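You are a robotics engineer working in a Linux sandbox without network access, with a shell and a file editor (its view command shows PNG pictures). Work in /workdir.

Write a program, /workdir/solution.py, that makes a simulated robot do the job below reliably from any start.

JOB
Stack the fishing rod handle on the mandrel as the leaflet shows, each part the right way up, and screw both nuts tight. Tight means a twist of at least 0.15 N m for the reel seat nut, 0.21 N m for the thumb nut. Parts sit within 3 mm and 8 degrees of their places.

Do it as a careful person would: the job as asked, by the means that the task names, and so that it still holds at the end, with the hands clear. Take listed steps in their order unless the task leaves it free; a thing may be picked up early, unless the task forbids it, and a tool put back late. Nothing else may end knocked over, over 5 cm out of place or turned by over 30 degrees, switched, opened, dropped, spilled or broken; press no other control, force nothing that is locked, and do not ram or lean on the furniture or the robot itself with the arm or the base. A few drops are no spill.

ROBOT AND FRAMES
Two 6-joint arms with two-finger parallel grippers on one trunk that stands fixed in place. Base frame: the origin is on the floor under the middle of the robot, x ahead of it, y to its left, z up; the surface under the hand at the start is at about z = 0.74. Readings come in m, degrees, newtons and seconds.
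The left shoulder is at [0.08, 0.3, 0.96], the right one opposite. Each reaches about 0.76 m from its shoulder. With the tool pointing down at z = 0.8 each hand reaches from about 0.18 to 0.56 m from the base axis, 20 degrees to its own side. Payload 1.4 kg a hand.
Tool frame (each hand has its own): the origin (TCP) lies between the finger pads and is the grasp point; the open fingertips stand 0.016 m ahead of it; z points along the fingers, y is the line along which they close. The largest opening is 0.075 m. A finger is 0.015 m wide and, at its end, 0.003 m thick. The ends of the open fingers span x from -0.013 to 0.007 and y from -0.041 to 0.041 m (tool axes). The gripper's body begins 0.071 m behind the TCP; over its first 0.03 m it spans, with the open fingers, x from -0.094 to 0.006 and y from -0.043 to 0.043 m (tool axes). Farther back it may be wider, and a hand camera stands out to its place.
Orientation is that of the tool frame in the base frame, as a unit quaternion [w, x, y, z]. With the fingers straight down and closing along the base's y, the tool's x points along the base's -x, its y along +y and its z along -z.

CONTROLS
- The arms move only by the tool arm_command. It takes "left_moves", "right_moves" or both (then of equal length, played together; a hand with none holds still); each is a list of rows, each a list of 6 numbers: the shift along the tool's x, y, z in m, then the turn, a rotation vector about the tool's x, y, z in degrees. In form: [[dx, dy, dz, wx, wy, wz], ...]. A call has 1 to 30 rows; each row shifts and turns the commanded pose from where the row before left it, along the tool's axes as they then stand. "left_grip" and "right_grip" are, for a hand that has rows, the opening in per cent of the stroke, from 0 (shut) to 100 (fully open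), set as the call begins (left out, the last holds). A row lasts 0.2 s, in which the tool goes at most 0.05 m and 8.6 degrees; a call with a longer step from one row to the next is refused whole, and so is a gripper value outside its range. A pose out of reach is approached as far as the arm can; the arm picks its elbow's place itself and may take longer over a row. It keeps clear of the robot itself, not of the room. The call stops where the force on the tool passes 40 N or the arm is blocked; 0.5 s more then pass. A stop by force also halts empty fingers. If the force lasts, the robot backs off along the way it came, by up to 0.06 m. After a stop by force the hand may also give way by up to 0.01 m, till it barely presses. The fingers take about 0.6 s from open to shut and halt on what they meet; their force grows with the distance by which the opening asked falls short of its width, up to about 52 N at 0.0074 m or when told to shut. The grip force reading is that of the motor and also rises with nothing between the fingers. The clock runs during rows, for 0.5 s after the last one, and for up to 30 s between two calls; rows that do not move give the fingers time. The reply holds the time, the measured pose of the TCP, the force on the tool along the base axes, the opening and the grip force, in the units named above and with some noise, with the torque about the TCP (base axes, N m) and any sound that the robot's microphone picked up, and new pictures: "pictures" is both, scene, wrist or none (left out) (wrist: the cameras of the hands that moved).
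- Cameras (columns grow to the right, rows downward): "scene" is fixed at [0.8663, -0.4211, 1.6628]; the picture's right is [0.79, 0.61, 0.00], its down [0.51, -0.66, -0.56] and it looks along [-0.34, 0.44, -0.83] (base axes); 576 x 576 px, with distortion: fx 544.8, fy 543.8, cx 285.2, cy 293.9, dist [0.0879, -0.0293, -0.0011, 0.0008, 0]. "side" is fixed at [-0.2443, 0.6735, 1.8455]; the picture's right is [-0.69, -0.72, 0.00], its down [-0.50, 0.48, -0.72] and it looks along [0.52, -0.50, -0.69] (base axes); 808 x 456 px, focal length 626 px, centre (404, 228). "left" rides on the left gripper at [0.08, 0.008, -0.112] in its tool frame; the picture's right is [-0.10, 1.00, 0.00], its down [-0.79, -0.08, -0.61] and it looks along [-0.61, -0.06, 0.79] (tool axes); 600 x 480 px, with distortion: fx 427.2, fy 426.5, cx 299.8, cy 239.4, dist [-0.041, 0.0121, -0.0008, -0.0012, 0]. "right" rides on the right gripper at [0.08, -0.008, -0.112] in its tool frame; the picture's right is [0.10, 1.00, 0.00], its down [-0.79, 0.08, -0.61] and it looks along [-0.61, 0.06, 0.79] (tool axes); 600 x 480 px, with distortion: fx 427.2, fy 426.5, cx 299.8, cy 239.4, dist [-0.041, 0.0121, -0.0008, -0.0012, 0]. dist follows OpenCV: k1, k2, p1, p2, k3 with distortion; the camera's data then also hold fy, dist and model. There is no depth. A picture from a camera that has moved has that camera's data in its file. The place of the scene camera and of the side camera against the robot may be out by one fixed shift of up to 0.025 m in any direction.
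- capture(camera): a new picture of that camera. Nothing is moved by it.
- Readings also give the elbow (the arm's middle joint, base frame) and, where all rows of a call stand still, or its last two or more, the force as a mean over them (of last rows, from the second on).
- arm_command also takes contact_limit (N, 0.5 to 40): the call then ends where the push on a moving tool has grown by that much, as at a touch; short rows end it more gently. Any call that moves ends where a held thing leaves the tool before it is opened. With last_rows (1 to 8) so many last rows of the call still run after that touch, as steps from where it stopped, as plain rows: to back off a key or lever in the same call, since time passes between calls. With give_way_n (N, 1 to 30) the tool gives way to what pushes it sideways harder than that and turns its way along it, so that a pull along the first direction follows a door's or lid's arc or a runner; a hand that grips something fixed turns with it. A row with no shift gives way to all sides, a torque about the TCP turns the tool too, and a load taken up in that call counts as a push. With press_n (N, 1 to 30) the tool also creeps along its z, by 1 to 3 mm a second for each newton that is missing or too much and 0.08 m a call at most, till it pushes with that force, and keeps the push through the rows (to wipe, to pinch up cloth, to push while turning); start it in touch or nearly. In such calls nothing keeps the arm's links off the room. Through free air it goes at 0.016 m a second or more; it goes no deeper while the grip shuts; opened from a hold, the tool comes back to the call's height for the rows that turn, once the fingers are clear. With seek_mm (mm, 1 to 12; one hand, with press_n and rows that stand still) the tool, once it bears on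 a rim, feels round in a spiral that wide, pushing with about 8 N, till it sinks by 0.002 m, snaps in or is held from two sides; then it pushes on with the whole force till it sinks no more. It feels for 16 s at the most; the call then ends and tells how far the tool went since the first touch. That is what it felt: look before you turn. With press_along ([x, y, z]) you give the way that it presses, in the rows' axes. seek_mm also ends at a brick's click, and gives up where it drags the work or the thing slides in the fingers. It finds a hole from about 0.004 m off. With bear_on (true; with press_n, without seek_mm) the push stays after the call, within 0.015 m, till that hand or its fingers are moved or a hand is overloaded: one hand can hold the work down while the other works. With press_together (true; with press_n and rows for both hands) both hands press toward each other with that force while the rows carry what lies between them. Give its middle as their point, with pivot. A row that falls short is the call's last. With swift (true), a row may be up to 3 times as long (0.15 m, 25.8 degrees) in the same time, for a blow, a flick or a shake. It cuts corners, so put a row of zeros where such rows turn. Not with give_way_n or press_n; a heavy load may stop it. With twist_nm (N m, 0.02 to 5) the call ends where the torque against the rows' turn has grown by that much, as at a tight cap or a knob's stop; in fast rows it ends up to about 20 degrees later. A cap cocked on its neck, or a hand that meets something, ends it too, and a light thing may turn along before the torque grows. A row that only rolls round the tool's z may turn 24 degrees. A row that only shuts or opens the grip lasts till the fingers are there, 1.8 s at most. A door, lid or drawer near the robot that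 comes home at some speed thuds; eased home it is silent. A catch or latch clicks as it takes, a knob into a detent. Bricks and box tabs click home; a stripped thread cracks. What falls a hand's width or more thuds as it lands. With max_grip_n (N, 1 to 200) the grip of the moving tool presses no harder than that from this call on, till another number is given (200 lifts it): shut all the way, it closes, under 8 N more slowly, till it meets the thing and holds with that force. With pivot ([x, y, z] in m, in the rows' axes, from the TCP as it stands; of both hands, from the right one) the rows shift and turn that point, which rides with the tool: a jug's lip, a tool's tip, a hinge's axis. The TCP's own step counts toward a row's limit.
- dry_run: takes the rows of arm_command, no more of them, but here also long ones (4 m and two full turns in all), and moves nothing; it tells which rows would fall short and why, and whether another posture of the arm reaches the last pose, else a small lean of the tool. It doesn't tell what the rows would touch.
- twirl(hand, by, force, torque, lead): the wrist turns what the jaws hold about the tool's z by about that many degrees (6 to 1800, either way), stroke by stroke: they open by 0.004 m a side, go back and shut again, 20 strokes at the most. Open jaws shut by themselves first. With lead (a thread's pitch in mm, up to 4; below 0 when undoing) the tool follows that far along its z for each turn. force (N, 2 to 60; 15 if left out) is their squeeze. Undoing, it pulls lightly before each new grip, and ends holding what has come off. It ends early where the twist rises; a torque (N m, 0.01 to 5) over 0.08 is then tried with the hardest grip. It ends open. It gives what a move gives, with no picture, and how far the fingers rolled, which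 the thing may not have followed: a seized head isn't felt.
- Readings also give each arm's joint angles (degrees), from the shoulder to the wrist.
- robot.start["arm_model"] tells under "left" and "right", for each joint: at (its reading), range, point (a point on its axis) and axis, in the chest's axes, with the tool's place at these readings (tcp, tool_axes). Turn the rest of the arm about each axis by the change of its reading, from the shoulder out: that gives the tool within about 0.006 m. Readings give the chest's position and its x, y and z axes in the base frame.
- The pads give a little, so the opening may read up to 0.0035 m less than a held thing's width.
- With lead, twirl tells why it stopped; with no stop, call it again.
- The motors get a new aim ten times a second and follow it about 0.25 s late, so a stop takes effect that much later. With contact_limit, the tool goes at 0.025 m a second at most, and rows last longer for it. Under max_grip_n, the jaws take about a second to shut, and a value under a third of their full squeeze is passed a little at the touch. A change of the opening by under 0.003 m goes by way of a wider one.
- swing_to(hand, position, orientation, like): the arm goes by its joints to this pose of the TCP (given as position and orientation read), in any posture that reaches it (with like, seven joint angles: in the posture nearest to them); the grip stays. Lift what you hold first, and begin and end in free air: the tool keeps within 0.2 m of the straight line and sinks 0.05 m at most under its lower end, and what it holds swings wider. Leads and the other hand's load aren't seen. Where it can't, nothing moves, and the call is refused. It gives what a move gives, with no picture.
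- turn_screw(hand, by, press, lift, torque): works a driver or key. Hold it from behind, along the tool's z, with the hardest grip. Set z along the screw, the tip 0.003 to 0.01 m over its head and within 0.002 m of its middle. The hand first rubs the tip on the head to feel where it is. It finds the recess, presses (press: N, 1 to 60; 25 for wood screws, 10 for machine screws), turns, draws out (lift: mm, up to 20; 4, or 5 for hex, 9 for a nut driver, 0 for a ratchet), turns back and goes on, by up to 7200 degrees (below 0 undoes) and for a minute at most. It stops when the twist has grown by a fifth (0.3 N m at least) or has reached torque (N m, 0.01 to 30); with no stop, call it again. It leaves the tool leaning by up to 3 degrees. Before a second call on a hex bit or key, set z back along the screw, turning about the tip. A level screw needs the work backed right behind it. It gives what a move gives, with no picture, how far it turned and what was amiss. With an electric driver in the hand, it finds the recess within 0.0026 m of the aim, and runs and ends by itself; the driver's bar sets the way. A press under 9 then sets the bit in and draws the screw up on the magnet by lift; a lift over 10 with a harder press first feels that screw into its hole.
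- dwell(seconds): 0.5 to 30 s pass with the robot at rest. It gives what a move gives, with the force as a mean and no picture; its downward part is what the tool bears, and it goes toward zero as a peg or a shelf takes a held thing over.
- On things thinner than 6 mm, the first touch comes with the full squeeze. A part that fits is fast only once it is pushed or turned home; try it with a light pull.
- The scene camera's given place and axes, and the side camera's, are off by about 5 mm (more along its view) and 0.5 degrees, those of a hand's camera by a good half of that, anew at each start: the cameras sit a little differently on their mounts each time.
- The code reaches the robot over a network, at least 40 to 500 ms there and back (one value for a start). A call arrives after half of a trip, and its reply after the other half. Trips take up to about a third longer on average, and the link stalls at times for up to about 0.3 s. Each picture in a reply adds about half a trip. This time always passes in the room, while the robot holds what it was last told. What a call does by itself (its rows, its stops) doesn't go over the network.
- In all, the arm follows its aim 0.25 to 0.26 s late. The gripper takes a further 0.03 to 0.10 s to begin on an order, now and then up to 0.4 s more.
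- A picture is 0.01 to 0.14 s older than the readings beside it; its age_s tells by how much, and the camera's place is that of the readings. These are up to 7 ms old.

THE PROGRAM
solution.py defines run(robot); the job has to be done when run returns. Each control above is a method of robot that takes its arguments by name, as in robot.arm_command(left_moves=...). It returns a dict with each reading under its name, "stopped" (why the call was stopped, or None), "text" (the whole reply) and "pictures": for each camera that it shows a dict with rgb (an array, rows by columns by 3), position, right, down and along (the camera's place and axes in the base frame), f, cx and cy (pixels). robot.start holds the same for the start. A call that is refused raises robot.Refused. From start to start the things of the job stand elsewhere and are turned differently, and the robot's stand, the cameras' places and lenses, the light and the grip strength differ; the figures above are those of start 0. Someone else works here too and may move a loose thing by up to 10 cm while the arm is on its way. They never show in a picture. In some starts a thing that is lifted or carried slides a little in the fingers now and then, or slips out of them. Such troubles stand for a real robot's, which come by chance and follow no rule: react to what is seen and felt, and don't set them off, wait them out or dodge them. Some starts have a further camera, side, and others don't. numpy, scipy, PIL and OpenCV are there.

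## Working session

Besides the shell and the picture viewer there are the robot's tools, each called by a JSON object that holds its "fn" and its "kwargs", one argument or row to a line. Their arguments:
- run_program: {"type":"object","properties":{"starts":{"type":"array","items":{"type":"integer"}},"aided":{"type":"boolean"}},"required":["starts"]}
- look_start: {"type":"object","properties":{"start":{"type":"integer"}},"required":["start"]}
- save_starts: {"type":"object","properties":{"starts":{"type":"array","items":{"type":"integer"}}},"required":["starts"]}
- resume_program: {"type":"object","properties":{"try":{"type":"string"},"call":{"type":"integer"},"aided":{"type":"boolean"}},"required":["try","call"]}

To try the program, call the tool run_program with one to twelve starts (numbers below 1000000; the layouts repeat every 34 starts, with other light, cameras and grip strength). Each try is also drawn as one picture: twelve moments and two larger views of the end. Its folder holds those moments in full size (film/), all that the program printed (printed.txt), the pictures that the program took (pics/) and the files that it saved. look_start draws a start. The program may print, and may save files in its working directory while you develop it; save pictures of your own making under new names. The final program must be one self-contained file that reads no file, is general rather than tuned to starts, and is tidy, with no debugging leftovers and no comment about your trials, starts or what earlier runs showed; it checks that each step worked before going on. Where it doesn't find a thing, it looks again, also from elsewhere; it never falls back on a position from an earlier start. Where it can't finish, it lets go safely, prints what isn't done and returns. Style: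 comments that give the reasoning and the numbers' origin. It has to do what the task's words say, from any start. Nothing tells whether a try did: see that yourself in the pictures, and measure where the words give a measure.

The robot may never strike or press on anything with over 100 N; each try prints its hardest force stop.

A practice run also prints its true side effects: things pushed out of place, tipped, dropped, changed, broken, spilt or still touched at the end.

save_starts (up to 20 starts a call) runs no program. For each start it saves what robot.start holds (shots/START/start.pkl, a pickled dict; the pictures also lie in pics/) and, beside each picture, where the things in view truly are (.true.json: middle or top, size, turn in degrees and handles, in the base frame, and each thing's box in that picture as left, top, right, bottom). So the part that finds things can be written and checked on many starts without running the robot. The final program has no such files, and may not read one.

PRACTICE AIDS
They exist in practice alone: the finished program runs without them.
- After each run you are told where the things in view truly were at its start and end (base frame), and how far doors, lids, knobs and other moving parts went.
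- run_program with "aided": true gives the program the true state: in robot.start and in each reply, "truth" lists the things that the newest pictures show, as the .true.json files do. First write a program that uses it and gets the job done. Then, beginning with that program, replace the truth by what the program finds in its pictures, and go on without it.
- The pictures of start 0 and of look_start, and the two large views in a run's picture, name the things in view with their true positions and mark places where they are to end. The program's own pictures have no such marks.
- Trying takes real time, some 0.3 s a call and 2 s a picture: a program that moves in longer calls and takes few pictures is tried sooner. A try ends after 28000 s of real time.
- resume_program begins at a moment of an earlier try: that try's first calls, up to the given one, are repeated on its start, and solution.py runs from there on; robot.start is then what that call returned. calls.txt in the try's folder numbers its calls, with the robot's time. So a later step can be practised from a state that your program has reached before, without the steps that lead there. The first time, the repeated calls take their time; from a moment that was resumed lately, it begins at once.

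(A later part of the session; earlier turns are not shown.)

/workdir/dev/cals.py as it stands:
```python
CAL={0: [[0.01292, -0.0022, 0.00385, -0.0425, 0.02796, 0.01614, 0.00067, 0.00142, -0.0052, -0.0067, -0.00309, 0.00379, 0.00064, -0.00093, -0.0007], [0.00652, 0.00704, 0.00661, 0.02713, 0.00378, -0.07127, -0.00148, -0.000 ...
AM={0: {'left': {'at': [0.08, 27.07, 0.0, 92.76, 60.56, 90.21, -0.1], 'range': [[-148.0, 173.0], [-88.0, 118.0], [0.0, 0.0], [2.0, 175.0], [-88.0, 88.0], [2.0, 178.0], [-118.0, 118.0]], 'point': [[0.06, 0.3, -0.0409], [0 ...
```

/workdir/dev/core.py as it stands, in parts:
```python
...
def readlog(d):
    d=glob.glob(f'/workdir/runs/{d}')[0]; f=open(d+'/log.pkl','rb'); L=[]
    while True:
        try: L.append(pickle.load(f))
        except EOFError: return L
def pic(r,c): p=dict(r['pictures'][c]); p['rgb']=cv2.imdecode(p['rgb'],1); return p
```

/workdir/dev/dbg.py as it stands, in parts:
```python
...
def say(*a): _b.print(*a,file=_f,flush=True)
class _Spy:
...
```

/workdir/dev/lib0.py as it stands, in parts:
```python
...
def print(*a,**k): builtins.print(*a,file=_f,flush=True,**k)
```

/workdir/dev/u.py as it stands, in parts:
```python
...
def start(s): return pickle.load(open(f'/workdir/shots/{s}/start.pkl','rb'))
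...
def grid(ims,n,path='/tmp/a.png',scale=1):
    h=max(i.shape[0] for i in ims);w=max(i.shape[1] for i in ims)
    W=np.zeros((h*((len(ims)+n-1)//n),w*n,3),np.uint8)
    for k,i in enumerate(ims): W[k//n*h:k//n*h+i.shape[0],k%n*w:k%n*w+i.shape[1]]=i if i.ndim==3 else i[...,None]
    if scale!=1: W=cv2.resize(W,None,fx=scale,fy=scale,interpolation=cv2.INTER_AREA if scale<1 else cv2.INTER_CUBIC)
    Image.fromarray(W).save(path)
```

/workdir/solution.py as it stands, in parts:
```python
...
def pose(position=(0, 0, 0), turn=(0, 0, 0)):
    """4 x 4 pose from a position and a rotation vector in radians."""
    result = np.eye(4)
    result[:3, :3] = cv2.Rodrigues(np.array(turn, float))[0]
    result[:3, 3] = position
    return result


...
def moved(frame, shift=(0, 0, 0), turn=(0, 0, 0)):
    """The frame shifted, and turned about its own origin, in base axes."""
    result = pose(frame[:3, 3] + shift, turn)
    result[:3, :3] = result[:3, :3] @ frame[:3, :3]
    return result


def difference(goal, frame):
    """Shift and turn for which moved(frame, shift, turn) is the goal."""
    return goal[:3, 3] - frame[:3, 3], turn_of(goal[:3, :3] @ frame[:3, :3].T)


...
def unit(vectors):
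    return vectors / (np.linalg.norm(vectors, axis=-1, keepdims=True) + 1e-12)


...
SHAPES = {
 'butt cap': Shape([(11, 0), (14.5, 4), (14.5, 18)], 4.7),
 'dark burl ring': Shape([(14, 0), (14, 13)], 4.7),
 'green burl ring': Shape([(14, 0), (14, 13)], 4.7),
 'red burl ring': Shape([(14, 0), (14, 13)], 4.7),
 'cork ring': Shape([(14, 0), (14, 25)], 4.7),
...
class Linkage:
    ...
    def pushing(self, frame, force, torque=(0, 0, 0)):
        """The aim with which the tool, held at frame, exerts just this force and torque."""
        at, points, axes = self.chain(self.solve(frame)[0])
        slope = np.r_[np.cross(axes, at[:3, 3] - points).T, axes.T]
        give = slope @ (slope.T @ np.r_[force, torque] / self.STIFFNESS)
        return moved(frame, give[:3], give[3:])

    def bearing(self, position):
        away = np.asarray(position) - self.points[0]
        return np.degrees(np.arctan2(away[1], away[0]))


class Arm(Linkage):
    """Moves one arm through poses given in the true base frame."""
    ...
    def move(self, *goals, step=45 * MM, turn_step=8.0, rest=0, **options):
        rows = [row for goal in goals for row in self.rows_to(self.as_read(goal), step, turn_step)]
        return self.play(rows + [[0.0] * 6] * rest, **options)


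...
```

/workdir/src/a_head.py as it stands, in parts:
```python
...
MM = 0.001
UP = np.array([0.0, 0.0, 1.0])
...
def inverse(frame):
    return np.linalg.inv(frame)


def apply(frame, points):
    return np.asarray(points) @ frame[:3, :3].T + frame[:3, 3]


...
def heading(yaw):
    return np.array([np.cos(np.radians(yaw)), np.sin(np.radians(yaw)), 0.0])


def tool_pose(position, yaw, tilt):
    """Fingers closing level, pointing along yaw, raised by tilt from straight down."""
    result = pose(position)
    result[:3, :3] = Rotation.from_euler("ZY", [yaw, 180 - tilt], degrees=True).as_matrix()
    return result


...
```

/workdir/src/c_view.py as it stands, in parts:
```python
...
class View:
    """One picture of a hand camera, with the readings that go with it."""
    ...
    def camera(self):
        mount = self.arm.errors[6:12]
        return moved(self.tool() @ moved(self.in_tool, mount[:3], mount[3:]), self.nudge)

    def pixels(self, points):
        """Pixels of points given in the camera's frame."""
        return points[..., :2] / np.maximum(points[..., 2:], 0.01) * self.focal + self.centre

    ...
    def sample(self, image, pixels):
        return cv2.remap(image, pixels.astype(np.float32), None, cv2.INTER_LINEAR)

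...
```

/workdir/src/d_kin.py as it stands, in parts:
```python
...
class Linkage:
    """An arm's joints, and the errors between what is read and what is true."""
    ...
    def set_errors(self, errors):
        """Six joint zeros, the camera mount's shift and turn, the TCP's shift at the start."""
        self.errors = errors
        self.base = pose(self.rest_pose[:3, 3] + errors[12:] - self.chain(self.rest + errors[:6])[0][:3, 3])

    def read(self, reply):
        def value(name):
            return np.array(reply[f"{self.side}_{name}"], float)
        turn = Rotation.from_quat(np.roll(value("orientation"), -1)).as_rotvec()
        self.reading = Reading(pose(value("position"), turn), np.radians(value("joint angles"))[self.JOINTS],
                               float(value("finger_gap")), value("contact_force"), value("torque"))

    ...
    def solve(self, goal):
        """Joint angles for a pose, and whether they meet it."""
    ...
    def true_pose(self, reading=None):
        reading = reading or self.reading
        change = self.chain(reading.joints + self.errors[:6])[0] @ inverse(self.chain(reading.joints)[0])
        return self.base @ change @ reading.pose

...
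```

{"fn": "run_program", "kwargs": {
  "starts": [8],
  "aided": true
}}

```text
start 8: the program ran to its end; ended at 15 s after 9 calls; force stops 0; side effects: none; picture: runs/011_start8/film.png
truly, at the start (base frame, m): butt cap middle [0.474, 0.261, 0.758], turned -108.0 degrees; dark burl ring middle [0.6, 0.356, 0.755], turned -108.0 degrees; cork ring middle [0.494, 0.322, 0.762], turned -108.0 degrees; green burl ring middle [0.559, 0.233, 0.755], turned -108.0 degrees; cork ring middle [0.514, 0.384, 0.762], turned -108.0 degrees; red burl ring middle [0.58, 0.294, 0.755], turned -108.0 degrees; trim ring middle [0.475, -0.191, 0.753], turned -121.0 degrees; reel seat middle [0.518, -0.294, 0.793], turned -121.0 degrees; wooden insert middle [0.405, 0.189, 0.759], turned -72.0 degrees; sliding hood middle [0.441, -0.247, 0.755], turned -121.0 degrees; cushion ring middle [0.557, -0.165, 0.759], turned -121.0 degrees; tapered foregrip middle [0.537, 0.308, 0.764], turned -108.0 degrees; winding check middle [0.513, -0.215, 0.753], turned -121.0 degrees; clamp washer middle [0.509, -0.136, 0.758], turned -121.0 degrees; reel seat nut middle [0.555, -0.239, 0.754], turned -121.0 degrees; thumb nut middle [0.343, 0.064, 0.747], turned -76.0 degrees
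truly, at the end (base frame, m): butt cap middle [0.474, 0.261, 0.758], turned -108.0 degrees; dark burl ring middle [0.6, 0.356, 0.755], turned -108.0 degrees; cork ring middle [0.494, 0.322, 0.762], turned -108.0 degrees; green burl ring middle [0.559, 0.233, 0.755], turned -108.0 degrees; cork ring middle [0.514, 0.384, 0.762], turned -108.0 degrees; red burl ring middle [0.58, 0.294, 0.755], turned -108.0 degrees; trim ring middle [0.475, -0.191, 0.753], turned -121.0 degrees; reel seat middle [0.518, -0.294, 0.793], turned -121.0 degrees; wooden insert middle [0.405, 0.189, 0.759], turned -72.0 degrees; sliding hood middle [0.441, -0.247, 0.755], turned -121.0 degrees; cushion ring middle [0.557, -0.165, 0.759], turned -121.0 degrees; tapered foregrip middle [0.537, 0.308, 0.764], turned -108.0 degrees; winding check middle [0.513, -0.215, 0.753], turned -121.0 degrees; clamp washer middle [0.509, -0.136, 0.758], turned -121.0 degrees; reel seat nut middle [0.555, -0.239, 0.754], turned -121.0 degrees; thumb nut middle [0.343, 0.064, 0.747], turned -76.0 degrees
```

```bash
cd /workdir && cat > /tmp/t2.py <<'E'
import sys; sys.path.insert(0,'/workdir/dev')
from core import *
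exec(open('/workdir/dev/cals.py').read())
L=readlog('011_start8'); st=L[0][2]; A=[Linkage(st,k) for k in('left','right')]
for a,e in zip(A,CAL[8]): a.set_errors(np.array(e))
ims=[]
for n,kw,r in L[1:]:
    if n!='capture':
        for a in A: a.read(r)
        continue
    v=View(A[1],pic(r,'right')); T=A[0].true_pose(); k=len(ims)
    U,Z=np.meshgrid(np.arange(-.16,.16,.0005),np.arange(-.27,.03,.0005))
    P=np.stack([U,0*U,Z],-1) if k==0 else np.stack([0*U-.06,U,Z],-1)
    im=np.clip(v.sample(v.rgb,v.pixels(apply(inverse(v.camera())@T,P)))*1.6,0,255).astype(np.uint8)
    for u in range(-160,161,20):
        for z in range(-260,21,20): cv2.circle(im,((u+160)*2,(z+270)*2),2 if u%100 or z%100 else 4,(255,255,0) if u and z else (255,0,0),-1)
    ims.append(im)
grid(ims,2)
E
python3 /tmp/t2.py
```

```text
(no output)
```

View /tmp/a.png

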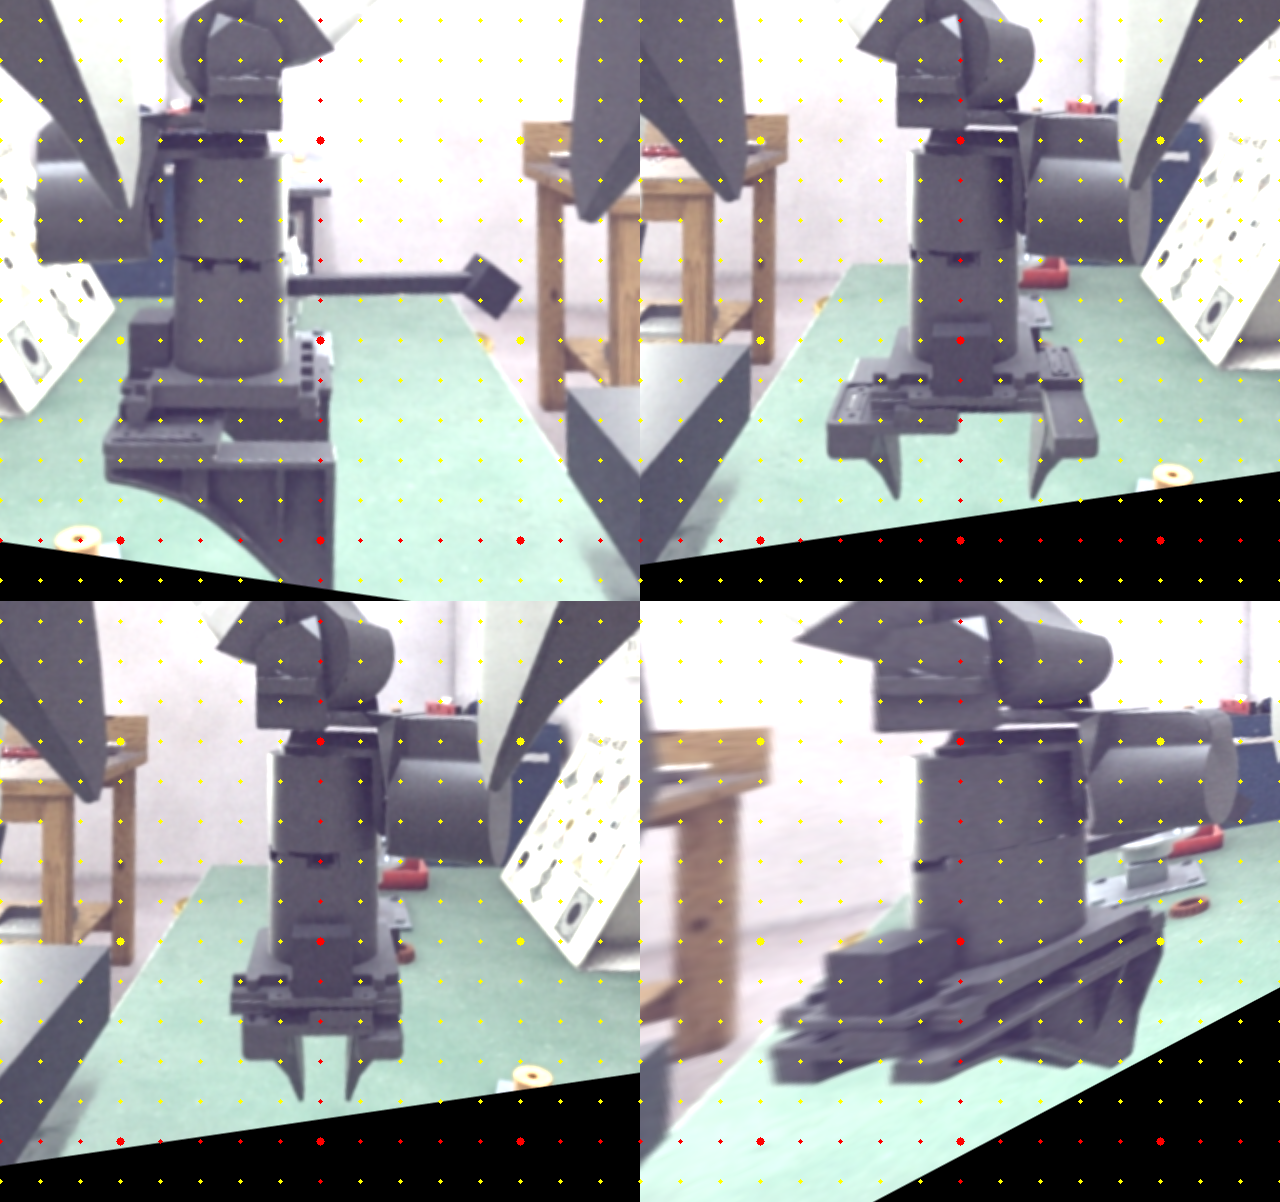

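```bash
cd /workdir && cat > /tmp/t3.py <<'E'
import sys; sys.path.insert(0,'/workdir/dev')
from core import *
from scipy.spatial import cKDTree
def hand_points(gap):
    P=[]
    for z in np.arange(16,-91,-4.):
        far=np.interp(z,[-50,-38,-20,3,16],[-94,-62,-38,-17,-5]); th=np.interp(z,[-50,-30,-10,16],[30,15,7,3])
        for x in np.linspace(far,7,int((7-far)/4)+2):
            ys=[0,th*(1 if z<-45 else .5 if x<-10 else 1)] if z>-55 else np.linspace(-gap/MM/2,th,12)
            for y in ys:
                for s in(-1,1): P.append((x,s*(y+gap/MM/2),z))
    for z in np.arange(-90,-201,-6):
        for a in np.arange(0,6.28,.25): P.append((-44+30*np.cos(a),30*np.sin(a),z))
    for x in np.arange(0,101,5): 
        for dy in(-15,15):
            for dz in(-15,15): P.append((x,dy,-125+dz))
    return np.array(P)*MM
def grasp(foot,yaw,tilt,low):
    t=np.radians(tilt)
    return tool_pose(np.array(foot)-0.007*heading(yaw)+UP*(low*MM+0.016*np.cos(t)+0.0055*np.sin(t)),yaw,tilt)
st=start(8); L,R=[Linkage(st,k) for k in('left','right')]
for tilt in(70,80,90,100):
    print(tilt,[(y) for y in range(-150,60,10) if L.solve(grasp([.5,.06,.878],y,tilt,1))[1]], np.degrees(L.solve(grasp([.5,.06,.878],-90,tilt,1))[0]).round())
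for lt in(70,80,90):
  for ly in(-80,-90,-100):
    T=cKDTree(apply(grasp([.5,.06,.878],ly,lt,1),hand_points(.024)))
    print(lt,ly,[(y,round(1e3*min(T.query(apply(grasp([.5,.06,z],y,50,1),hand_points(.036)))[0].min() for z in(.949,.96)))) for y in range(-15,96,15)])
E
python3 /tmp/t3.py
```

```text
70 [-100, -90, -80, -70, -60, -50, -40, -30, -20, -10, 0, 10, 20, 30, 40] [ 12.  39.  91.  21.  23. -59.]
80 [-100, -90, -80, -70, -60, -50, -40, -30, -20, -10, 0, 10, 20, 30, 40] [ 10.  40.  99.  -4.  14. -45.]
90 [-90, -80, -70, -60, -50, -40, -30, -20, -10, 0, 10, 20, 30] [  9.  50. 108. -67.   9.  -0.]
100 [] [  8.  67. 100. -88.  13.  49.]
70 -80 [(-15, 0), (0, 1), (15, 1), (30, 1), (45, 2), (60, 2), (75, 5), (90, 9)]
70 -90 [(-15, 0), (0, 0), (15, 1), (30, 1), (45, 2), (60, 3), (75, 8), (90, 12)]
70 -100 [(-15, 1), (0, 0), (15, 1), (30, 1), (45, 2), (60, 7), (75, 10), (90, 9)]
80 -80 [(-15, 1), (0, 1), (15, 5), (30, 11), (45, 12), (60, 14), (75, 17), (90, 21)]
80 -90 [(-15, 1), (0, 2), (15, 11), (30, 11), (45, 13), (60, 16), (75, 20), (90, 24)]
80 -100 [(-15, 2), (0, 9), (15, 11), (30, 12), (45, 15), (60, 19), (75, 22), (90, 21)]
90 -80 [(-15, 10), (0, 13), (15, 22), (30, 22), (45, 23), (60, 26), (75, 30), (90, 33)]
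90 -90 [(-15, 13), (0, 18), (15, 22), (30, 23), (45, 25), (60, 29), (75, 32), (90, 36)]
90 -100 [(-15, 14), (0, 23), (15, 22), (30, 24), (45, 27), (60, 31), (75, 35), (90, 33)]
```

```bash
cd /workdir && cat > dev/e5.py <<'E'
M=np.array([0.5,0.060,1.026])
def grasp(foot,yaw,tilt,low):
    t=np.radians(tilt)
    return tool_pose(np.array(foot)-0.007*heading(yaw)+UP*(low*MM+0.016*np.cos(t)+0.0055*np.sin(t)),yaw,tilt)
def run(robot):
    s=8
    robot.start['arm_model']=AM[s]
    robot=_Spy(robot); L,R=A=[Arm(robot,'left'),Arm(robot,'right')]
    for a,e in zip(A,CAL[s]): a.set_errors(np.array(e))
    def tr(r,n): return ([(t['centre'],t['yaw'],t['tilt']) for t in r['truth'] if t['name']==n]+[None])[0]
    c=np.array(tr(robot.start,'reel seat nut')[0]); g0=moved(R.true_pose(),np.r_[M[:2]-c[:2],0]); y0=R.bearing(M)
    gl=grasp([*M[:2],.878],-78,88,1)
    L.move(moved(gl,-.08*heading(-78)+UP*.03),moved(gl,-.05*heading(-78)),gap=.05,rest=1)
    L.move(gl,step=.01,rest=1,pictures='wrist')
    L.move(rest=1,gap=0)
    def about(g,d): return pose(M,UP*np.radians(d-y0))@pose(-M)@g
    def look(t,r):
        say('R',t,tr(r,'reel seat nut'),tr(r,'reel seat'),round(R.true_pose()[2,3]*1e3,1),R.reading.torque*100,L.reading.torque*100); return tr(r,'reel seat nut')[0][2]
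    R.move(moved(g0,-UP*.008),step=.002); h=R.true_pose()
    z=look('wig',R.move(*[R.pushing(h,-2.5*UP+1.5*heading(y0+p)) for p in range(180,180+720,60)],R.pushing(h,-2.5*UP),pictures='wrist'))
    at=y0
    for k in range(22):
        g=moved(g0,UP*(z-c[2]))
        r=R.move(*[R.pushing(about(g,d),-2.5*UP*(k<1)) for d in np.arange(at,9.9,-7.99)],pictures='wrist'); L.read(r); z=look('turned',r)
        R.move(about(g,10),gap=.034,rest=1) 
        g=moved(g0,UP*(z-c[2]))
        R.move(*[about(g,d) for d in np.arange(10,90.1,7.99)]); at=90
        R.move(rest=1,gap=0,max_grip_n=12)
E
cat src/[a-e]_*.py dev/dbg.py dev/cals.py dev/e5.py > solution.py
```

```text
(no output)
```

{"fn": "resume_program", "kwargs": {
  "try": "007_start8",
  "call": 172,
  "aided": true
}}

```text
start 8: the program ran to its end; ended at 563 s after 93 calls; force stops 0; side effects: rod seat is still touched; rod insert is still touched; rod nut is still touched; picture: runs/012_start8/film.png
truly, at the start (base frame, m): butt cap middle [0.474, 0.261, 0.758], turned -108.0 degrees; dark burl ring middle [0.6, 0.356, 0.755], turned -108.0 degrees; cork ring middle [0.494, 0.322, 0.762], turned -108.0 degrees; green burl ring middle [0.559, 0.233, 0.755], turned -108.0 degrees; cork ring middle [0.514, 0.384, 0.762], turned -108.0 degrees; red burl ring middle [0.58, 0.294, 0.755], turned -108.0 degrees; trim ring middle [0.475, -0.191, 0.753], turned -121.0 degrees; reel seat middle [0.518, -0.294, 0.793], turned -121.0 degrees; wooden insert middle [0.405, 0.189, 0.759], turned -72.0 degrees; sliding hood middle [0.441, -0.247, 0.755], turned -121.0 degrees; cushion ring middle [0.557, -0.165, 0.759], turned -121.0 degrees; tapered foregrip middle [0.537, 0.308, 0.764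], turned -108.0 degrees; winding check middle [0.513, -0.215, 0.753], turned -121.0 degrees; clamp washer middle [0.509, -0.136, 0.758], turned -121.0 degrees; reel seat nut middle [0.555, -0.239, 0.754], turned -121.0 degrees; thumb nut middle [0.343, 0.064, 0.747], turned -76.0 degrees
truly, at the end (base frame, m): butt cap middle [0.5, 0.06, 0.773], turned -138.0 degrees; dark burl ring middle [0.5, 0.06, 0.788], turned -138.0 degrees; cork ring middle [0.5, 0.06, 0.807], turned -138.0 degrees; green burl ring middle [0.5, 0.06, 0.826], turned -142.0 degrees; cork ring middle [0.5, 0.06, 0.845], turned -142.0 degrees; red burl ring middle [0.5, 0.06, 0.864], turned -139.0 degrees; trim ring middle [0.5, 0.06, 0.874], turned -118.0 degrees; reel seat middle [0.5, 0.06, 0.922], turned 30.0 degrees; wooden insert middle [0.5, 0.059, 0.913], turned -75.0 degrees; sliding hood middle [0.5, 0.059, 0.939], turned -85.0 degrees; cushion ring middle [0.5, 0.059, 0.947], turned -48.0 degrees; tapered foregrip middle [0.537, 0.308, 0.764], turned -108.0 degrees; winding check middle [0.514, -0.216, 0.753], turned -121.0 degrees; clamp washer middle [0.509, -0.137, 0.758], turned -121.0 degrees; reel seat nut middle [0.5, 0.06, 0.955], turned -95.0 degrees; thumb nut middle [0.343, 0.064, 0.747], turned -76.0 degrees
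```

```bash
cd /workdir && grep -B1 -E '^R|heard|stop' runs/012_start8/out.txt | grep -v '^--' | cut -c1-200
```

```text
  #5 arm t328/41 R13 [496.3  62.  981.2] F[-0.1 -0.2 -1.9] Tz0.01 g24.4/60 right
R wig ([0.499, 0.06, 0.963], -89.0, 1) ([0.5, 0.06, 0.923], 28.0, 1) 973.9 [17. -7.  1.] [-4. -2.  2.]
  #6 arm t330/50 R4 [494.4  63.4 979.3] F[-0.9 -1.2 -0.1] Tz0.07 g24.4/60 right
R turned ([0.499, 0.06, 0.963], -113.0, 1) ([0.5, 0.06, 0.922], 28.0, 1) 972.7 [ 5. -1.  7.] [ 6. 15. -1.]
  #10 arm t340/113 R14 [496.3  65.7 980.8] F[ 1.9 -1.9  0.1] Tz0.06 g24.6/11 right
R turned ([0.499, 0.06, 0.962], 167.0, 1) ([0.5, 0.06, 0.923], 28.0, 1) 974.3 [ 5. -1.  6.] [9. 7. 2.]
  #14 arm t351/173 R16 [497.1  65.7 980.3] F[ 0.5 -0.8  0.2] Tz0.07 g23.6/14 right
R turned ([0.5, 0.06, 0.962], 85.0, 0) ([0.5, 0.06, 0.923], 28.0, 0) 973.9 [ 3. -1.  7.] [ 8.  2. -2.]
  #18 arm t362/255 R15 [496.9  65.3 979.7] F[ 0.6 -0.8 -0.8] Tz0.01 g24.0/8 right
R turned ([0.5, 0.06, 0.961], 11.0, 0) ([0.5, 0.06, 0.923], 28.0, 0) 973.2 [ 5. -2.  1.] [ 6.  6. -2.]
  #22 arm t373/330 R14 [497.6  65.5 978.4] F[ 2.5 -0.3 -6.4] Tz0.03 g24.0/11 right
R turned ([0.5, 0.06, 0.961], -61.0, 0) ([0.5, 0.06, 0.923], 28.0, 0) 971.9 [-2. -7.  3.] [ 2. 11. -3.]
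  #26 arm t384/384 R14 [497.2  65.4 978.8] F[ 4.5  3.7 -0.8] Tz0.01 g24.0/12 right
R turned ([0.5, 0.06, 0.96], -133.0, 0) ([0.5, 0.06, 0.923], 28.0, 0) 972.3 [9. 1. 1.] [-8.  6. -7.]
  #30 arm t395/438 R14 [497.5  65.3 977.6] F[4.2 3.4 0.3] Tz0.07 g24.0/10 right
R turned ([0.5, 0.06, 0.96], 155.0, 0) ([0.5, 0.06, 0.923], 29.0, 0) 971.1 [-3. -3.  7.] [ 6. 13. -1.]
  #34 arm t406/490 R14 [497.   65.4 977.1] F[ 0.1 -0.5 -0.8] Tz0.04 g23.8/12 right
R turned ([0.5, 0.06, 0.959], 82.0, 0) ([0.5, 0.06, 0.923], 29.0, 0) 970.7 [ 3. -3.  4.] [-7. 11. -3.]
  #38 arm t417/534 R14 [497.1  65.3 976.4] F[ 2.6 -0.1  0.2] Tz0.04 g24.0/11 right
R turned ([0.5, 0.06, 0.959], 11.0, 0) ([0.5, 0.06, 0.923], 29.0, 0) 969.9 [-1. -9.  4.] [ 4. 12. -1.]
  #42 arm t428/574 R14 [496.9  64.6 976.4] F[ 3.3  3.  -2.6] Tz0.02 g24.0/10 right
R turned ([0.5, 0.06, 0.958], -61.0, 0) ([0.5, 0.06, 0.923], 29.0, 0) 969.9 [-3. -4.  2.] [ 2.  9. -2.]
  #46 arm t438/612 R14 [496.4  65.1 975.2] F[3.9 1.4 0.2] Tz0.05 g24.0/11 right
R turned ([0.5, 0.06, 0.957], -133.0, 0) ([0.5, 0.06, 0.923], 29.0, 0) 968.8 [-5. -2.  5.] [ 7.  6. -3.]
  #50 arm t449/670 R14 [496.4  65.3 974.2] F[-0.1 -2.1 -0.1] Tz0.06 g24.0/9 right
R turned ([0.5, 0.06, 0.957], 155.0, 0) ([0.5, 0.06, 0.923], 29.0, 0) 967.7 [ 2. -2.  6.] [-1.  9. -2.]
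  #54 arm t459/739 R14 [496.6  65.3 973.7] F[ 0.6 -2.2 -0.1] Tz0.07 g24.0/11 right
R turned ([0.5, 0.06, 0.956], 83.0, 0) ([0.5, 0.06, 0.923], 29.0, 0) 967.3 [11. -3.  7.] [-13.  16.  -3.]
  #58 arm t470/816 R14 [496.7  65.4 972.9] F[ 0.9 -1.5 -0.7] Tz0.05 g24.0/8 right
R turned ([0.5, 0.06, 0.956], 11.0, 0) ([0.5, 0.06, 0.923], 29.0, 0) 966.5 [ 3. -5.  5.] [-3. 10. -4.]
  #62 arm t481/896 R15 [497.1  65.3 974.1] F[2.9 0.7 0.6] Tz0.07 g23.8/10 right
R turned ([0.5, 0.06, 0.955], -62.0, 0) ([0.5, 0.06, 0.923], 29.0, 0) 967.6 [-1. -2.  7.] [ 2.  8. -4.]
  #66 arm t492/966 R13 [502.2  66.3 982.4] F[2.2 2.5 3.8] Tz-0.02 g7.6/9 right
R turned ([0.5, 0.06, 0.955], -89.0, 0) ([0.5, 0.06, 0.922], 29.0, 0) 975.7 [ 1.  4. -2.] [-2.  4. -2.]
  #69 arm t499/1018 R1 [501.2  65.5 971.7] F[ 0.  -0.7  0.4] Tz-0.02 g23.8/13
  #70 arm t502/1045 R12 [504.5  67.8 983.4] F[0.4 0.6 2.8] Tz0.04 g7.0/41 right stopped in row 11 (right hand): the held thing left the tool; the commanded pose is now the measured one
R turned ([0.5, 0.06, 0.955], -89.0, 0) ([0.5, 0.06, 0.922], 30.0, 0) 975.8 [7. 7. 4.] [-4.  1.  2.]
  #74 arm t512/1117 R14 [492.4  64.6 970.6] F[ 2.2  2.4 -0.4] Tz0.19 g24.6/11 right
R turned ([0.5, 0.06, 0.955], -89.0, 0) ([0.5, 0.06, 0.923], 30.0, 0) 964.3 [-1.  5. 19.] [  3.   5. -12.]
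  #78 arm t524/1166 R16 [493.1  64.2 970.8] F[-1.3 -2.  -0.5] Tz0.07 g24.2/10 right
R turned ([0.5, 0.06, 0.955], -93.0, 0) ([0.5, 0.06, 0.923], 30.0, 0) 964.4 [ 9. -2.  7.] [-8.  8. -5.]
  #82 arm t535/1227 R14 [491.2  63.8 969.2] F[-1.1 -2.  -0.3] Tz0.13 g24.4/11 right
R turned ([0.5, 0.06, 0.955], -93.0, 0) ([0.5, 0.06, 0.922], 30.0, 0) 962.9 [ 4. -2. 13.] [-3.  8. -8.]
  #86 arm t545/1305 R14 [500.7  66.3 980.8] F[-1.1 -2.   2.3] Tz0.01 g12.0/1 right
R turned ([0.5, 0.06, 0.955], -93.0, 0) ([0.5, 0.06, 0.922], 30.0, 0) 974.2 [ 1. -3.  1.] [ 1.  6. -1.]
  #90 arm t556/1391 R15 [493.2  64.4 972.3] F[ 2.3  2.2 -0.4] Tz0.09 g24.0/8 right
R turned ([0.5, 0.06, 0.955], -95.0, 0) ([0.5, 0.06, 0.923], 30.0, 0) 965.9 [-2.  8.  9.] [  7.   2. -13.]
```

```bash
cd /workdir && cat > dev/e7.py <<'E'
M=np.array([0.5,0.060,1.026])
def run(robot):
    s=0 if robot.start['time_s']<100 else 8
    robot.start['arm_model']=AM[s]
    robot=_Spy(robot); L,R=A=[Arm(robot,'left'),Arm(robot,'right')]
    for a,e in zip(A,CAL[s]): a.set_errors(np.array(e))
    def tr(r,n): return ([(t['centre'],t['yaw'],t['tilt']) for t in r['truth'] if t['name']==n]+[None])[0]
    if s==0:
        c=np.array(tr(robot.start,'dark burl ring')[0]); g0=moved(L.true_pose(),M+UP*.0065-c); y=L.bearing(M); B=np.array([heading(y),heading(y+90),UP])
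        for mode in('seek','wig'):
          for dx,dy in[(0,0),(-1.2,0),(1.2,0),(0,1.2),(0,-1.2),(-2.5,0),(2.5,0),(0,2.5),(0,-2.5)]:
                g=moved(g0,np.array([dx,dy,0])@B*MM)
                def rel(): return f'{B@difference(L.true_pose(),g0)[0]*1e3} F{B@L.reading.force}'
                c=moved(g,UP*.003)
                for i in range(4):
                    L.move(c); e=difference(moved(g,UP*.003),L.true_pose())[0]
                    if np.linalg.norm(e[:2])<.0005: break
                    c=moved(c,e*.7)
                o=f'{i} {B@difference(c,g)[0]*1e3} '+rel()
                if mode=='seek':
                    d=unit(difference(L.pushing(g,-UP),g)[0])@g[:3,:3]
                    r=L.move(rest=2,press_n=4,seek_mm=4,press_along=d.tolist()); o+=' | '+rel(); L.aim=L.reading.pose
                else:
                    c=moved(c,-UP*.005)
                    L.move(c,step=.003); o+=' | '+rel(); 
                    L.move(*[L.pushing(c,-1.5*UP+(0.2+p/1080)*heading(y+p)) for p in range(0,1080,60)],L.pushing(c,-1.5*UP)); o+=' | '+rel()
                say('R',mode,dx,dy,o); h=L.true_pose(); L.move(h,moved(h,UP*(g[2,3]+.006-h[2,3])),step=.005)
    else:
        g0=R.true_pose()
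        def about(g,d): return pose(M,UP*np.radians(d))@pose(-M)@g
        for f in(20,30,45,200):
            R.move(g0,gap=.034,rest=1); R.move(moved(g0,-UP*.002))
            R.move(rest=1,gap=0,max_grip_n=f)
            for d in(-3,-6,-12,-24):
                r=R.move(about(moved(g0,-UP*.002),d),turn_step=3,pictures='wrist'); L.read(r); say('R',f,d,tr(r,'reel seat nut'),tr(r,'reel seat'),R.reading.torque*100,L.reading.torque*100,np.degrees(difference(R.true_pose(),g0)[1]))
E
cat src/[a-e]_*.py dev/dbg.py dev/cals.py dev/e7.py > solution.py; grep -E '#7[5-8] ' runs/012_start8/out.txt
```

```text
  #75 arm t514/1122 R2 [492.   63.  970.4] F[-1.3 -0.4 -0.7] Tz0.05 g33.6/0
  #76 arm t518/1138 R16 [499.6  65.4 970.7] F[-3.  -0.7 -1.4] Tz-0.05 g33.6/0
  #77 arm t520/1149 R1 [501.   65.4 969.3] F[-0.6  0.1 -0.3] Tz0.04 g23.8/16
  #78 arm t524/1166 R16 [493.1  64.2 970.8] F[-1.3 -2.  -0.5] Tz0.07 g24.2/10 right
```

{"fn": "resume_program", "kwargs": {
  "try": "007_start0",
  "call": 20,
  "aided": true
}}

```text
start 0: the program ran to its end; ended at 259 s after 107 calls; force stops 0; side effects: rod burl is still touched; picture: runs/013_start0/film.png
truly, at the start (base frame, m): butt cap middle [0.524, 0.262, 0.758], turned -102.0 degrees; dark burl ring middle [0.639, 0.371, 0.755], turned -102.0 degrees; cork ring middle [0.538, 0.326, 0.762], turned -102.0 degrees; green burl ring middle [0.612, 0.244, 0.755], turned -102.0 degrees; cork ring middle [0.551, 0.39, 0.762], turned -102.0 degrees; red burl ring middle [0.626, 0.308, 0.755], turned -102.0 degrees; trim ring middle [0.432, -0.202, 0.753], turned -88.0 degrees; reel seat middle [0.524, -0.264, 0.793], turned -88.0 degrees; wooden insert middle [0.401, 0.141, 0.759], turned -98.0 degrees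; sliding hood middle [0.434, -0.267, 0.755], turned -88.0 degrees; cushion ring middle [0.487, -0.135, 0.759], turned -88.0 degrees; tapered foregrip middle [0.582, 0.317, 0.764], turned -102.0 degrees; winding check middle [0.477, -0.2, 0.753], turned -88.0 degrees; clamp washer middle [0.43, -0.137, 0.758], turned -88.0 degrees; reel seat nut middle [0.525, -0.199, 0.754], turned -88.0 degrees; thumb nut middle [0.402, 0.01, 0.747], turned -125.0 degrees
truly, at the end (base frame, m): butt cap middle [0.5, 0.06, 0.773], turned -120.0 degrees; dark burl ring middle [0.497, 0.061, 1.033], turned -136.0 degrees; cork ring middle [0.538, 0.326, 0.762], turned -102.0 degrees; green burl ring middle [0.612, 0.244, 0.755], turned -102.0 degrees; cork ring middle [0.551, 0.39, 0.762], turned -102.0 degrees; red burl ring middle [0.626, 0.308, 0.755], turned -102.0 degrees; trim ring middle [0.432, -0.202, 0.753], turned -88.0 degrees; reel seat middle [0.524, -0.264, 0.793], turned -88.0 degrees; wooden insert middle [0.401, 0.141, 0.759], turned -98.0 degrees; sliding hood middle [0.434, -0.267, 0.755], turned -88.0 degrees; cushion ring middle [0.487, -0.135, 0.759], turned -88.0 degrees; tapered foregrip middle [0.582, 0.317, 0.764], turned -102.0 degrees; winding check middle [0.477, -0.2, 0.753], turned -88.0 degrees; clamp washer middle [0.43, -0.137, 0.758], turned -88.0 degrees; reel seat nut middle [0.525, -0.199, 0.754], turned -88.0 degrees; thumb nut middle [0.402, 0.01, 0.747], turned -125.0 degrees
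```

```bash
cd /workdir && grep -E '^R|heard|stop|seek|felt' runs/013_start0/out.txt | cut -c1-260
```

```text
R seek 0 0 3 [-2.8 -0.8  3.2] [0.5 0.9 3.1] F[ 1.8 -0.4  1. ] | [-30.8  -3.3 -16.5] F[-0.2  0.1  0.3]
R seek -1.2 0 3 [33.6 11.  32.8] [-11.7  -3.   -4.3] F[-9.2 -1.9 -1.5] | [-32.8   5.9 -42.1] F[0.9 0.5 0.3]
  #17 arm t90/72 L2 [ 488.6   76.2 1036.2] F[-0.3 -0.6 -0.3] Tz0.0 g26.6/52 the left tool went since the first touch: [-0.0071, 0.0038, 0.0008] stopped in row 2 (left hand): it sank and bears again, or is held from two sides; the commanded pose is now the meas
R seek 1.2 0 3 [ 0.2 -2.   1.9] [1.6 0.8 3. ] F[ 0.6 -1.1  0.1] | [-10.3   1.   -0.7] F[ 0.  -0.7 -0.3]
  #23 arm t104/90 L2 [ 488.8   76.5 1036.7] F[-0.3  1.1 -1.2] Tz-0.03 g26.6/52 the left tool went since the first touch: [-0.0064, 0.0035, 0.0009] stopped in row 2 (left hand): it sank and bears again, or is held from two sides; the commanded pose is now the m
R seek 0 1.2 3 [1.8 0.4 7. ] [0.  0.7 2.5] F[-1.6  0.2 -0.2] | [-10.1   1.4  -0.5] F[-0.8  0.8 -1.2]
  #28 arm t117/108 L2 [ 496.4   70.1 1028.2] F[0.2 0.3 0.6] Tz-0.01 g26.6/52 the left tool went since the first touch: [0.0015, -0.0008, -0.0068] stopped in row 2 (left hand): it sank and bears again, or is held from two sides; the commanded pose is now the me
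R seek 0 -1.2 2 [ 1.7 -0.6  6.5] [ 0.1 -1.3  3.1] F[-1.1 -0.4 -0.7] | [-0.4 -0.8 -8.9] F[0.  0.4 0.6]
  #33 arm t130/126 L2 [ 488.9   75.1 1036.6] F[-0.4 -0.3  0.9] Tz0.0 g26.6/52 the left tool went since the first touch: [-0.0038, 0.0022, 0.0012] stopped in row 2 (left hand): it sank and bears again, or is held from two sides; the commanded pose is now the me
R seek -2.5 0 2 [ 2.  -0.8  5.2] [-2.1 -0.1  3.4] F[-0.3 -0.6 -0.8] | [-9.4  0.2 -0.5] F[-0.2 -0.5  0.9]
  #39 arm t144/144 L2 [ 496.4   70.6 1026.2] F[-0.3  0.6 -1.3] Tz-0.02 g26.6/52 the left tool went since the first touch: [0.0005, -0.0005, -0.0082] stopped in row 2 (left hand): it sank and bears again, or is held from two sides; the commanded pose is now the
R seek 2.5 0 3 [ 3.  -0.4  5.7] [ 2.5 -0.7  3.9] F[-1.6 -1.  -0.8] | [ -0.6  -0.3 -11. ] F[-0.6  0.4 -1.3]
  #43 arm t158/162 L2 [ 491.7   77.1 1037.2] F[-1.2  0.2 -0.6] Tz-0.03 g26.6/53 the left tool went since the first touch: [-0.0045, 0.0029, 0.0016] stopped in row 2 (left hand): it sank and bears again, or is held from two sides; the commanded pose is now the 
R seek 0 2.5 1 [ 0.8 -0.2  3.8] [-0.2  2.5  2.6] F[-1.9 -0.5 -0.5] | [-7.8  3.3  0. ] F[-1.1 -0.4 -0.6]
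  #49 arm t174/186 L2 [ 485.9   74.  1037.1] F[-1.   0.4  0. ] Tz0.0 g26.6/52 the left tool went since the first touch: [-0.0072, 0.004, 0.0016] stopped in row 2 (left hand): it sank and bears again, or is held from two sides; the commanded pose is now the mea
R seek 0 -2.5 3 [ 2.7 -1.2  6.1] [ 0.1 -2.9  3.1] F[-0.4  0.5 -0.5] | [-11.5  -2.2  -0. ] F[-1.1 -0.1  0. ]
R wig 0 0 2 [ 2.9 -0.2  6.6] [ 0.3 -0.3  2.6] F[-0.2 -0.2 -0.9] | [ 0.  -0.5 -2.2] F[-0.  -0.1  0. ] | [-0.3 -1.  -6. ] F[ 3.3  0.3 -0.1]
R wig -1.2 0 2 [ 2.4 -0.1  6.9] [-1.1 -0.3  2.8] F[-1.2  0.6 -1. ] | [-0.6  0.3 -1.5] F[ 2.1 -0.2  1.6] | [-0.5 -0.7 -3.7] F[ 2.2 -0.5  0.4]
R wig 1.2 0 3 [ 1.9 -0.1  6.5] [ 1.4 -0.1  2.8] F[ 0.4 -0.7 -0.8] | [ 0.2  0.2 -3.1] F[ 0.2  0.3 -0.2] | [-0.7 -0.8 -5. ] F[ 2.3 -0.5 -0.5]
R wig 0 1.2 2 [ 2.5 -1.   6.8] [0.3 1.2 3.1] F[-0.5 -0.2 -0.9] | [ 0.4  0.9 -1.9] F[0.8 0.1 1.9] | [-0.4  0.5 -4.1] F[ 1.7 -0.1  0.2]
R wig 0 -1.2 3 [ 2.9 -0.1  6.8] [ 0.  -1.5  3.6] F[-1.7  0.7 -0.3] | [-0.4 -1.2 -1.9] F[ 0.7 -0.3  0. ] | [-0.4 -0.6 -4.5] F[-1.4  0.4 -2. ]
R wig -2.5 0 3 [ 2.9 -0.4  6.8] [-2.9  0.2  3.4] F[-0.4  0.  -0.7] | [-2.  -0.3 -0.6] F[1.5 0.7 1.6] | [-1.1 -0.7 -2.3] F[2.6 0.4 1. ]
R wig 2.5 0 1 [2.3 0.2 6. ] [2.9 0.1 2.3] F[-1.1 -0.1 -0.8] | [ 2.4 -0.4 -1.5] F[-0.9  0.9  2.6] | [-0.3 -0.9 -6.4] F[ 3.8 -0.1  1.3]
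R wig 0 2.5 2 [2.8 0.3 6.5] [0.4 2.6 1.8] F[-1.1  0.4 -0.9] | [ 1.3  2.7 -0.7] F[-0.4 -0.8  2.7] | [ 1.4  1.9 -1.5] F[-2.2  0.5  0.7]
R wig 0 -2.5 3 [2.4 0.4 6.7] [ 0.2 -2.4  3.1] F[-0.9  0.8 -0.5] | [ 0.  -2.2 -3.1] F[ 0.4 -1.3 -0.4] | [-0.5 -1.4 -5.6] F[ 0.1 -0.3 -0.5]
```

```bash
cd /workdir && cat > dev/e8.py <<'E'
ORDER=[('tapered foregrip',0,1.5),('sliding hood',1,1.0),('winding check',1,1.0),('clamp washer',1,-4),('thumb nut',0,3)]
M=np.array([0.5,0.060,1.026])
def grasp(foot,yaw,tilt,low):
    t=np.radians(tilt)
    return tool_pose(np.array(foot)-0.007*heading(yaw)+UP*(low*MM+0.016*np.cos(t)+0.0055*np.sin(t)),yaw,tilt)
def watch(a,z=1.05):
    y=a.bearing(M)+(-35 if a.side=='left' else 35); return tool_pose([*(M-0.10*heading(y))[:2],z],y,45)
def settle(a,g,tol=.0005):
    c=g
    for i in range(4):
        a.move(c,step=.01); e=difference(g,a.true_pose())[0]
        if np.linalg.norm(e)<tol: break
        c=moved(c,e*.7)
    return c
def run(robot):
    robot=_Spy(robot); A=[Arm(robot,'left'),Arm(robot,'right')]
    bx=[t for t in robot.start['truth'] if t['name']=='butt cap'][0]['centre'][0]
    s={.524:0,.401:3,.371:4,.474:8}[bx]; F={0:8,3:15,4:25,8:50}[s]
    for a,e in zip(A,CAL[s]): a.set_errors(np.array(e))
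    TR=robot.start['truth']
    for name,k,low in ORDER:
        a,o=A[k],A[1-k]; sh=SHAPES[name]
        t=[t for t in TR if t['name']==name][0]
        foot=np.array([*t['centre'][:2],t['foot_top_z'][0]]); yaw=a.bearing(foot); tilt=55 if name=='thumb nut' else 50
        if name=='clamp washer': yaw=t['yaw']+90
        say('==',name,foot*1e3,yaw,F)
        g=grasp(foot,yaw,tilt,low); w=2*sh.radius
        if name=='thumb nut': o.move(tool_pose([.4,-.3,.95],0,45))
        a.move(moved(g,UP*.15-.04*heading(yaw)),moved(g,UP*.07-.02*heading(yaw)),gap=w+.02,rest=2,pictures='wrist')
        a.move(moved(g,UP*.02),step=.012,pictures='wrist')
        c=settle(a,moved(g,UP*.004),.001); a.move(moved(c,-UP*.004),pictures='wrist'); say('err',difference(g,a.true_pose())[0]*1e3)
        a.move(rest=1,gap=0,max_grip_n=F)
        r=a.move(moved(g,UP*.04),step=.02,rest=1,pictures='wrist')
        def held(r): return ([(t['centre'],t['yaw'],t['tilt']) for t in r['truth'] if t['name']==name]+[None])[0]
        say('R lifted',held(r))
        ym=a.bearing(M); over=grasp(M+UP*.005,ym,tilt,low)
        if np.linalg.norm(o.true_pose()[:3,3]-watch(o)[:3,3])>.01: o.move(moved(watch(o),[-.05,.08*(2*k-1),-.02]),watch(o),gap=.075)
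        r=a.move(moved(g,UP*.16-.03*heading(yaw)),moved(over,UP*.015-.08*heading(ym)),moved(over,UP*.015),over,rest=2,pictures='wrist')
        t=held(r); say('R over',t); robot.capture(camera=o.side)
        if t is None or t[0][2]<1: a.move(moved(over,-.1*heading(ym))); continue
        goal=moved(a.true_pose(),M+UP*(sh.height/2+.003)-t[0])
        c=moved(settle(a,goal),-UP*.005); h0=goal[2,3]-.003
        a.move(c,step=.003); say('R peck',(a.true_pose()[2,3]-h0)*1e3)
        r=a.move(*[a.pushing(c,-1.5*UP+(0.2+p/1080)*heading(ym+p)) for p in range(0,1080,60)],a.pushing(c,-1.5*UP),pictures='wrist'); say('R wig',(a.true_pose()[2,3]-h0)*1e3,held(r))
        c=moved(c,UP*(a.true_pose()[2,3]-c[2,3]))
        r=a.move(*[a.pushing(c,-2.5*UP+1.0*heading(ym+p)) for p in range(0,720,60)],a.pushing(c,-2.5*UP),pictures='wrist'); say('R wig2',(a.true_pose()[2,3]-h0)*1e3,held(r))
        if name=='thumb nut': break
        r=a.move(moved(c,-UP*.04),step=.005,pictures='wrist'); say('R down',held(r))
        a.move(rest=3,gap=w+.02)
        a.move(moved(c,-UP*.04-.09*heading(ym)),rest=1)
    def about(g,d): return pose(M,UP*np.radians(d-ym))@pose(-M)@g
    at=ym; z=held(r)[0][2]
    for k in range(12):
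        g=moved(goal,UP*(z-M[2]-sh.height/2-.003))
        r=a.move(*[a.pushing(about(g,d),-2.5*UP*(k<1)) for d in np.arange(at,-80.1,-7.5)],pictures='wrist'); say('R turned',held(r),a.reading.torque*100); z=held(r)[0][2]
        if z<.99: break
        a.move(about(g,-80),gap=.042,rest=1) 
        g=moved(goal,UP*(z-M[2]-sh.height/2-.003))
        a.move(*[about(g,d) for d in np.arange(-80,25.1,7.5)]); at=25
        a.move(rest=1,gap=0,max_grip_n=15)
E
cat src/[a-e]_*.py dev/dbg.py dev/cals.py dev/e8.py > solution.py
```

```text
(no output)
```

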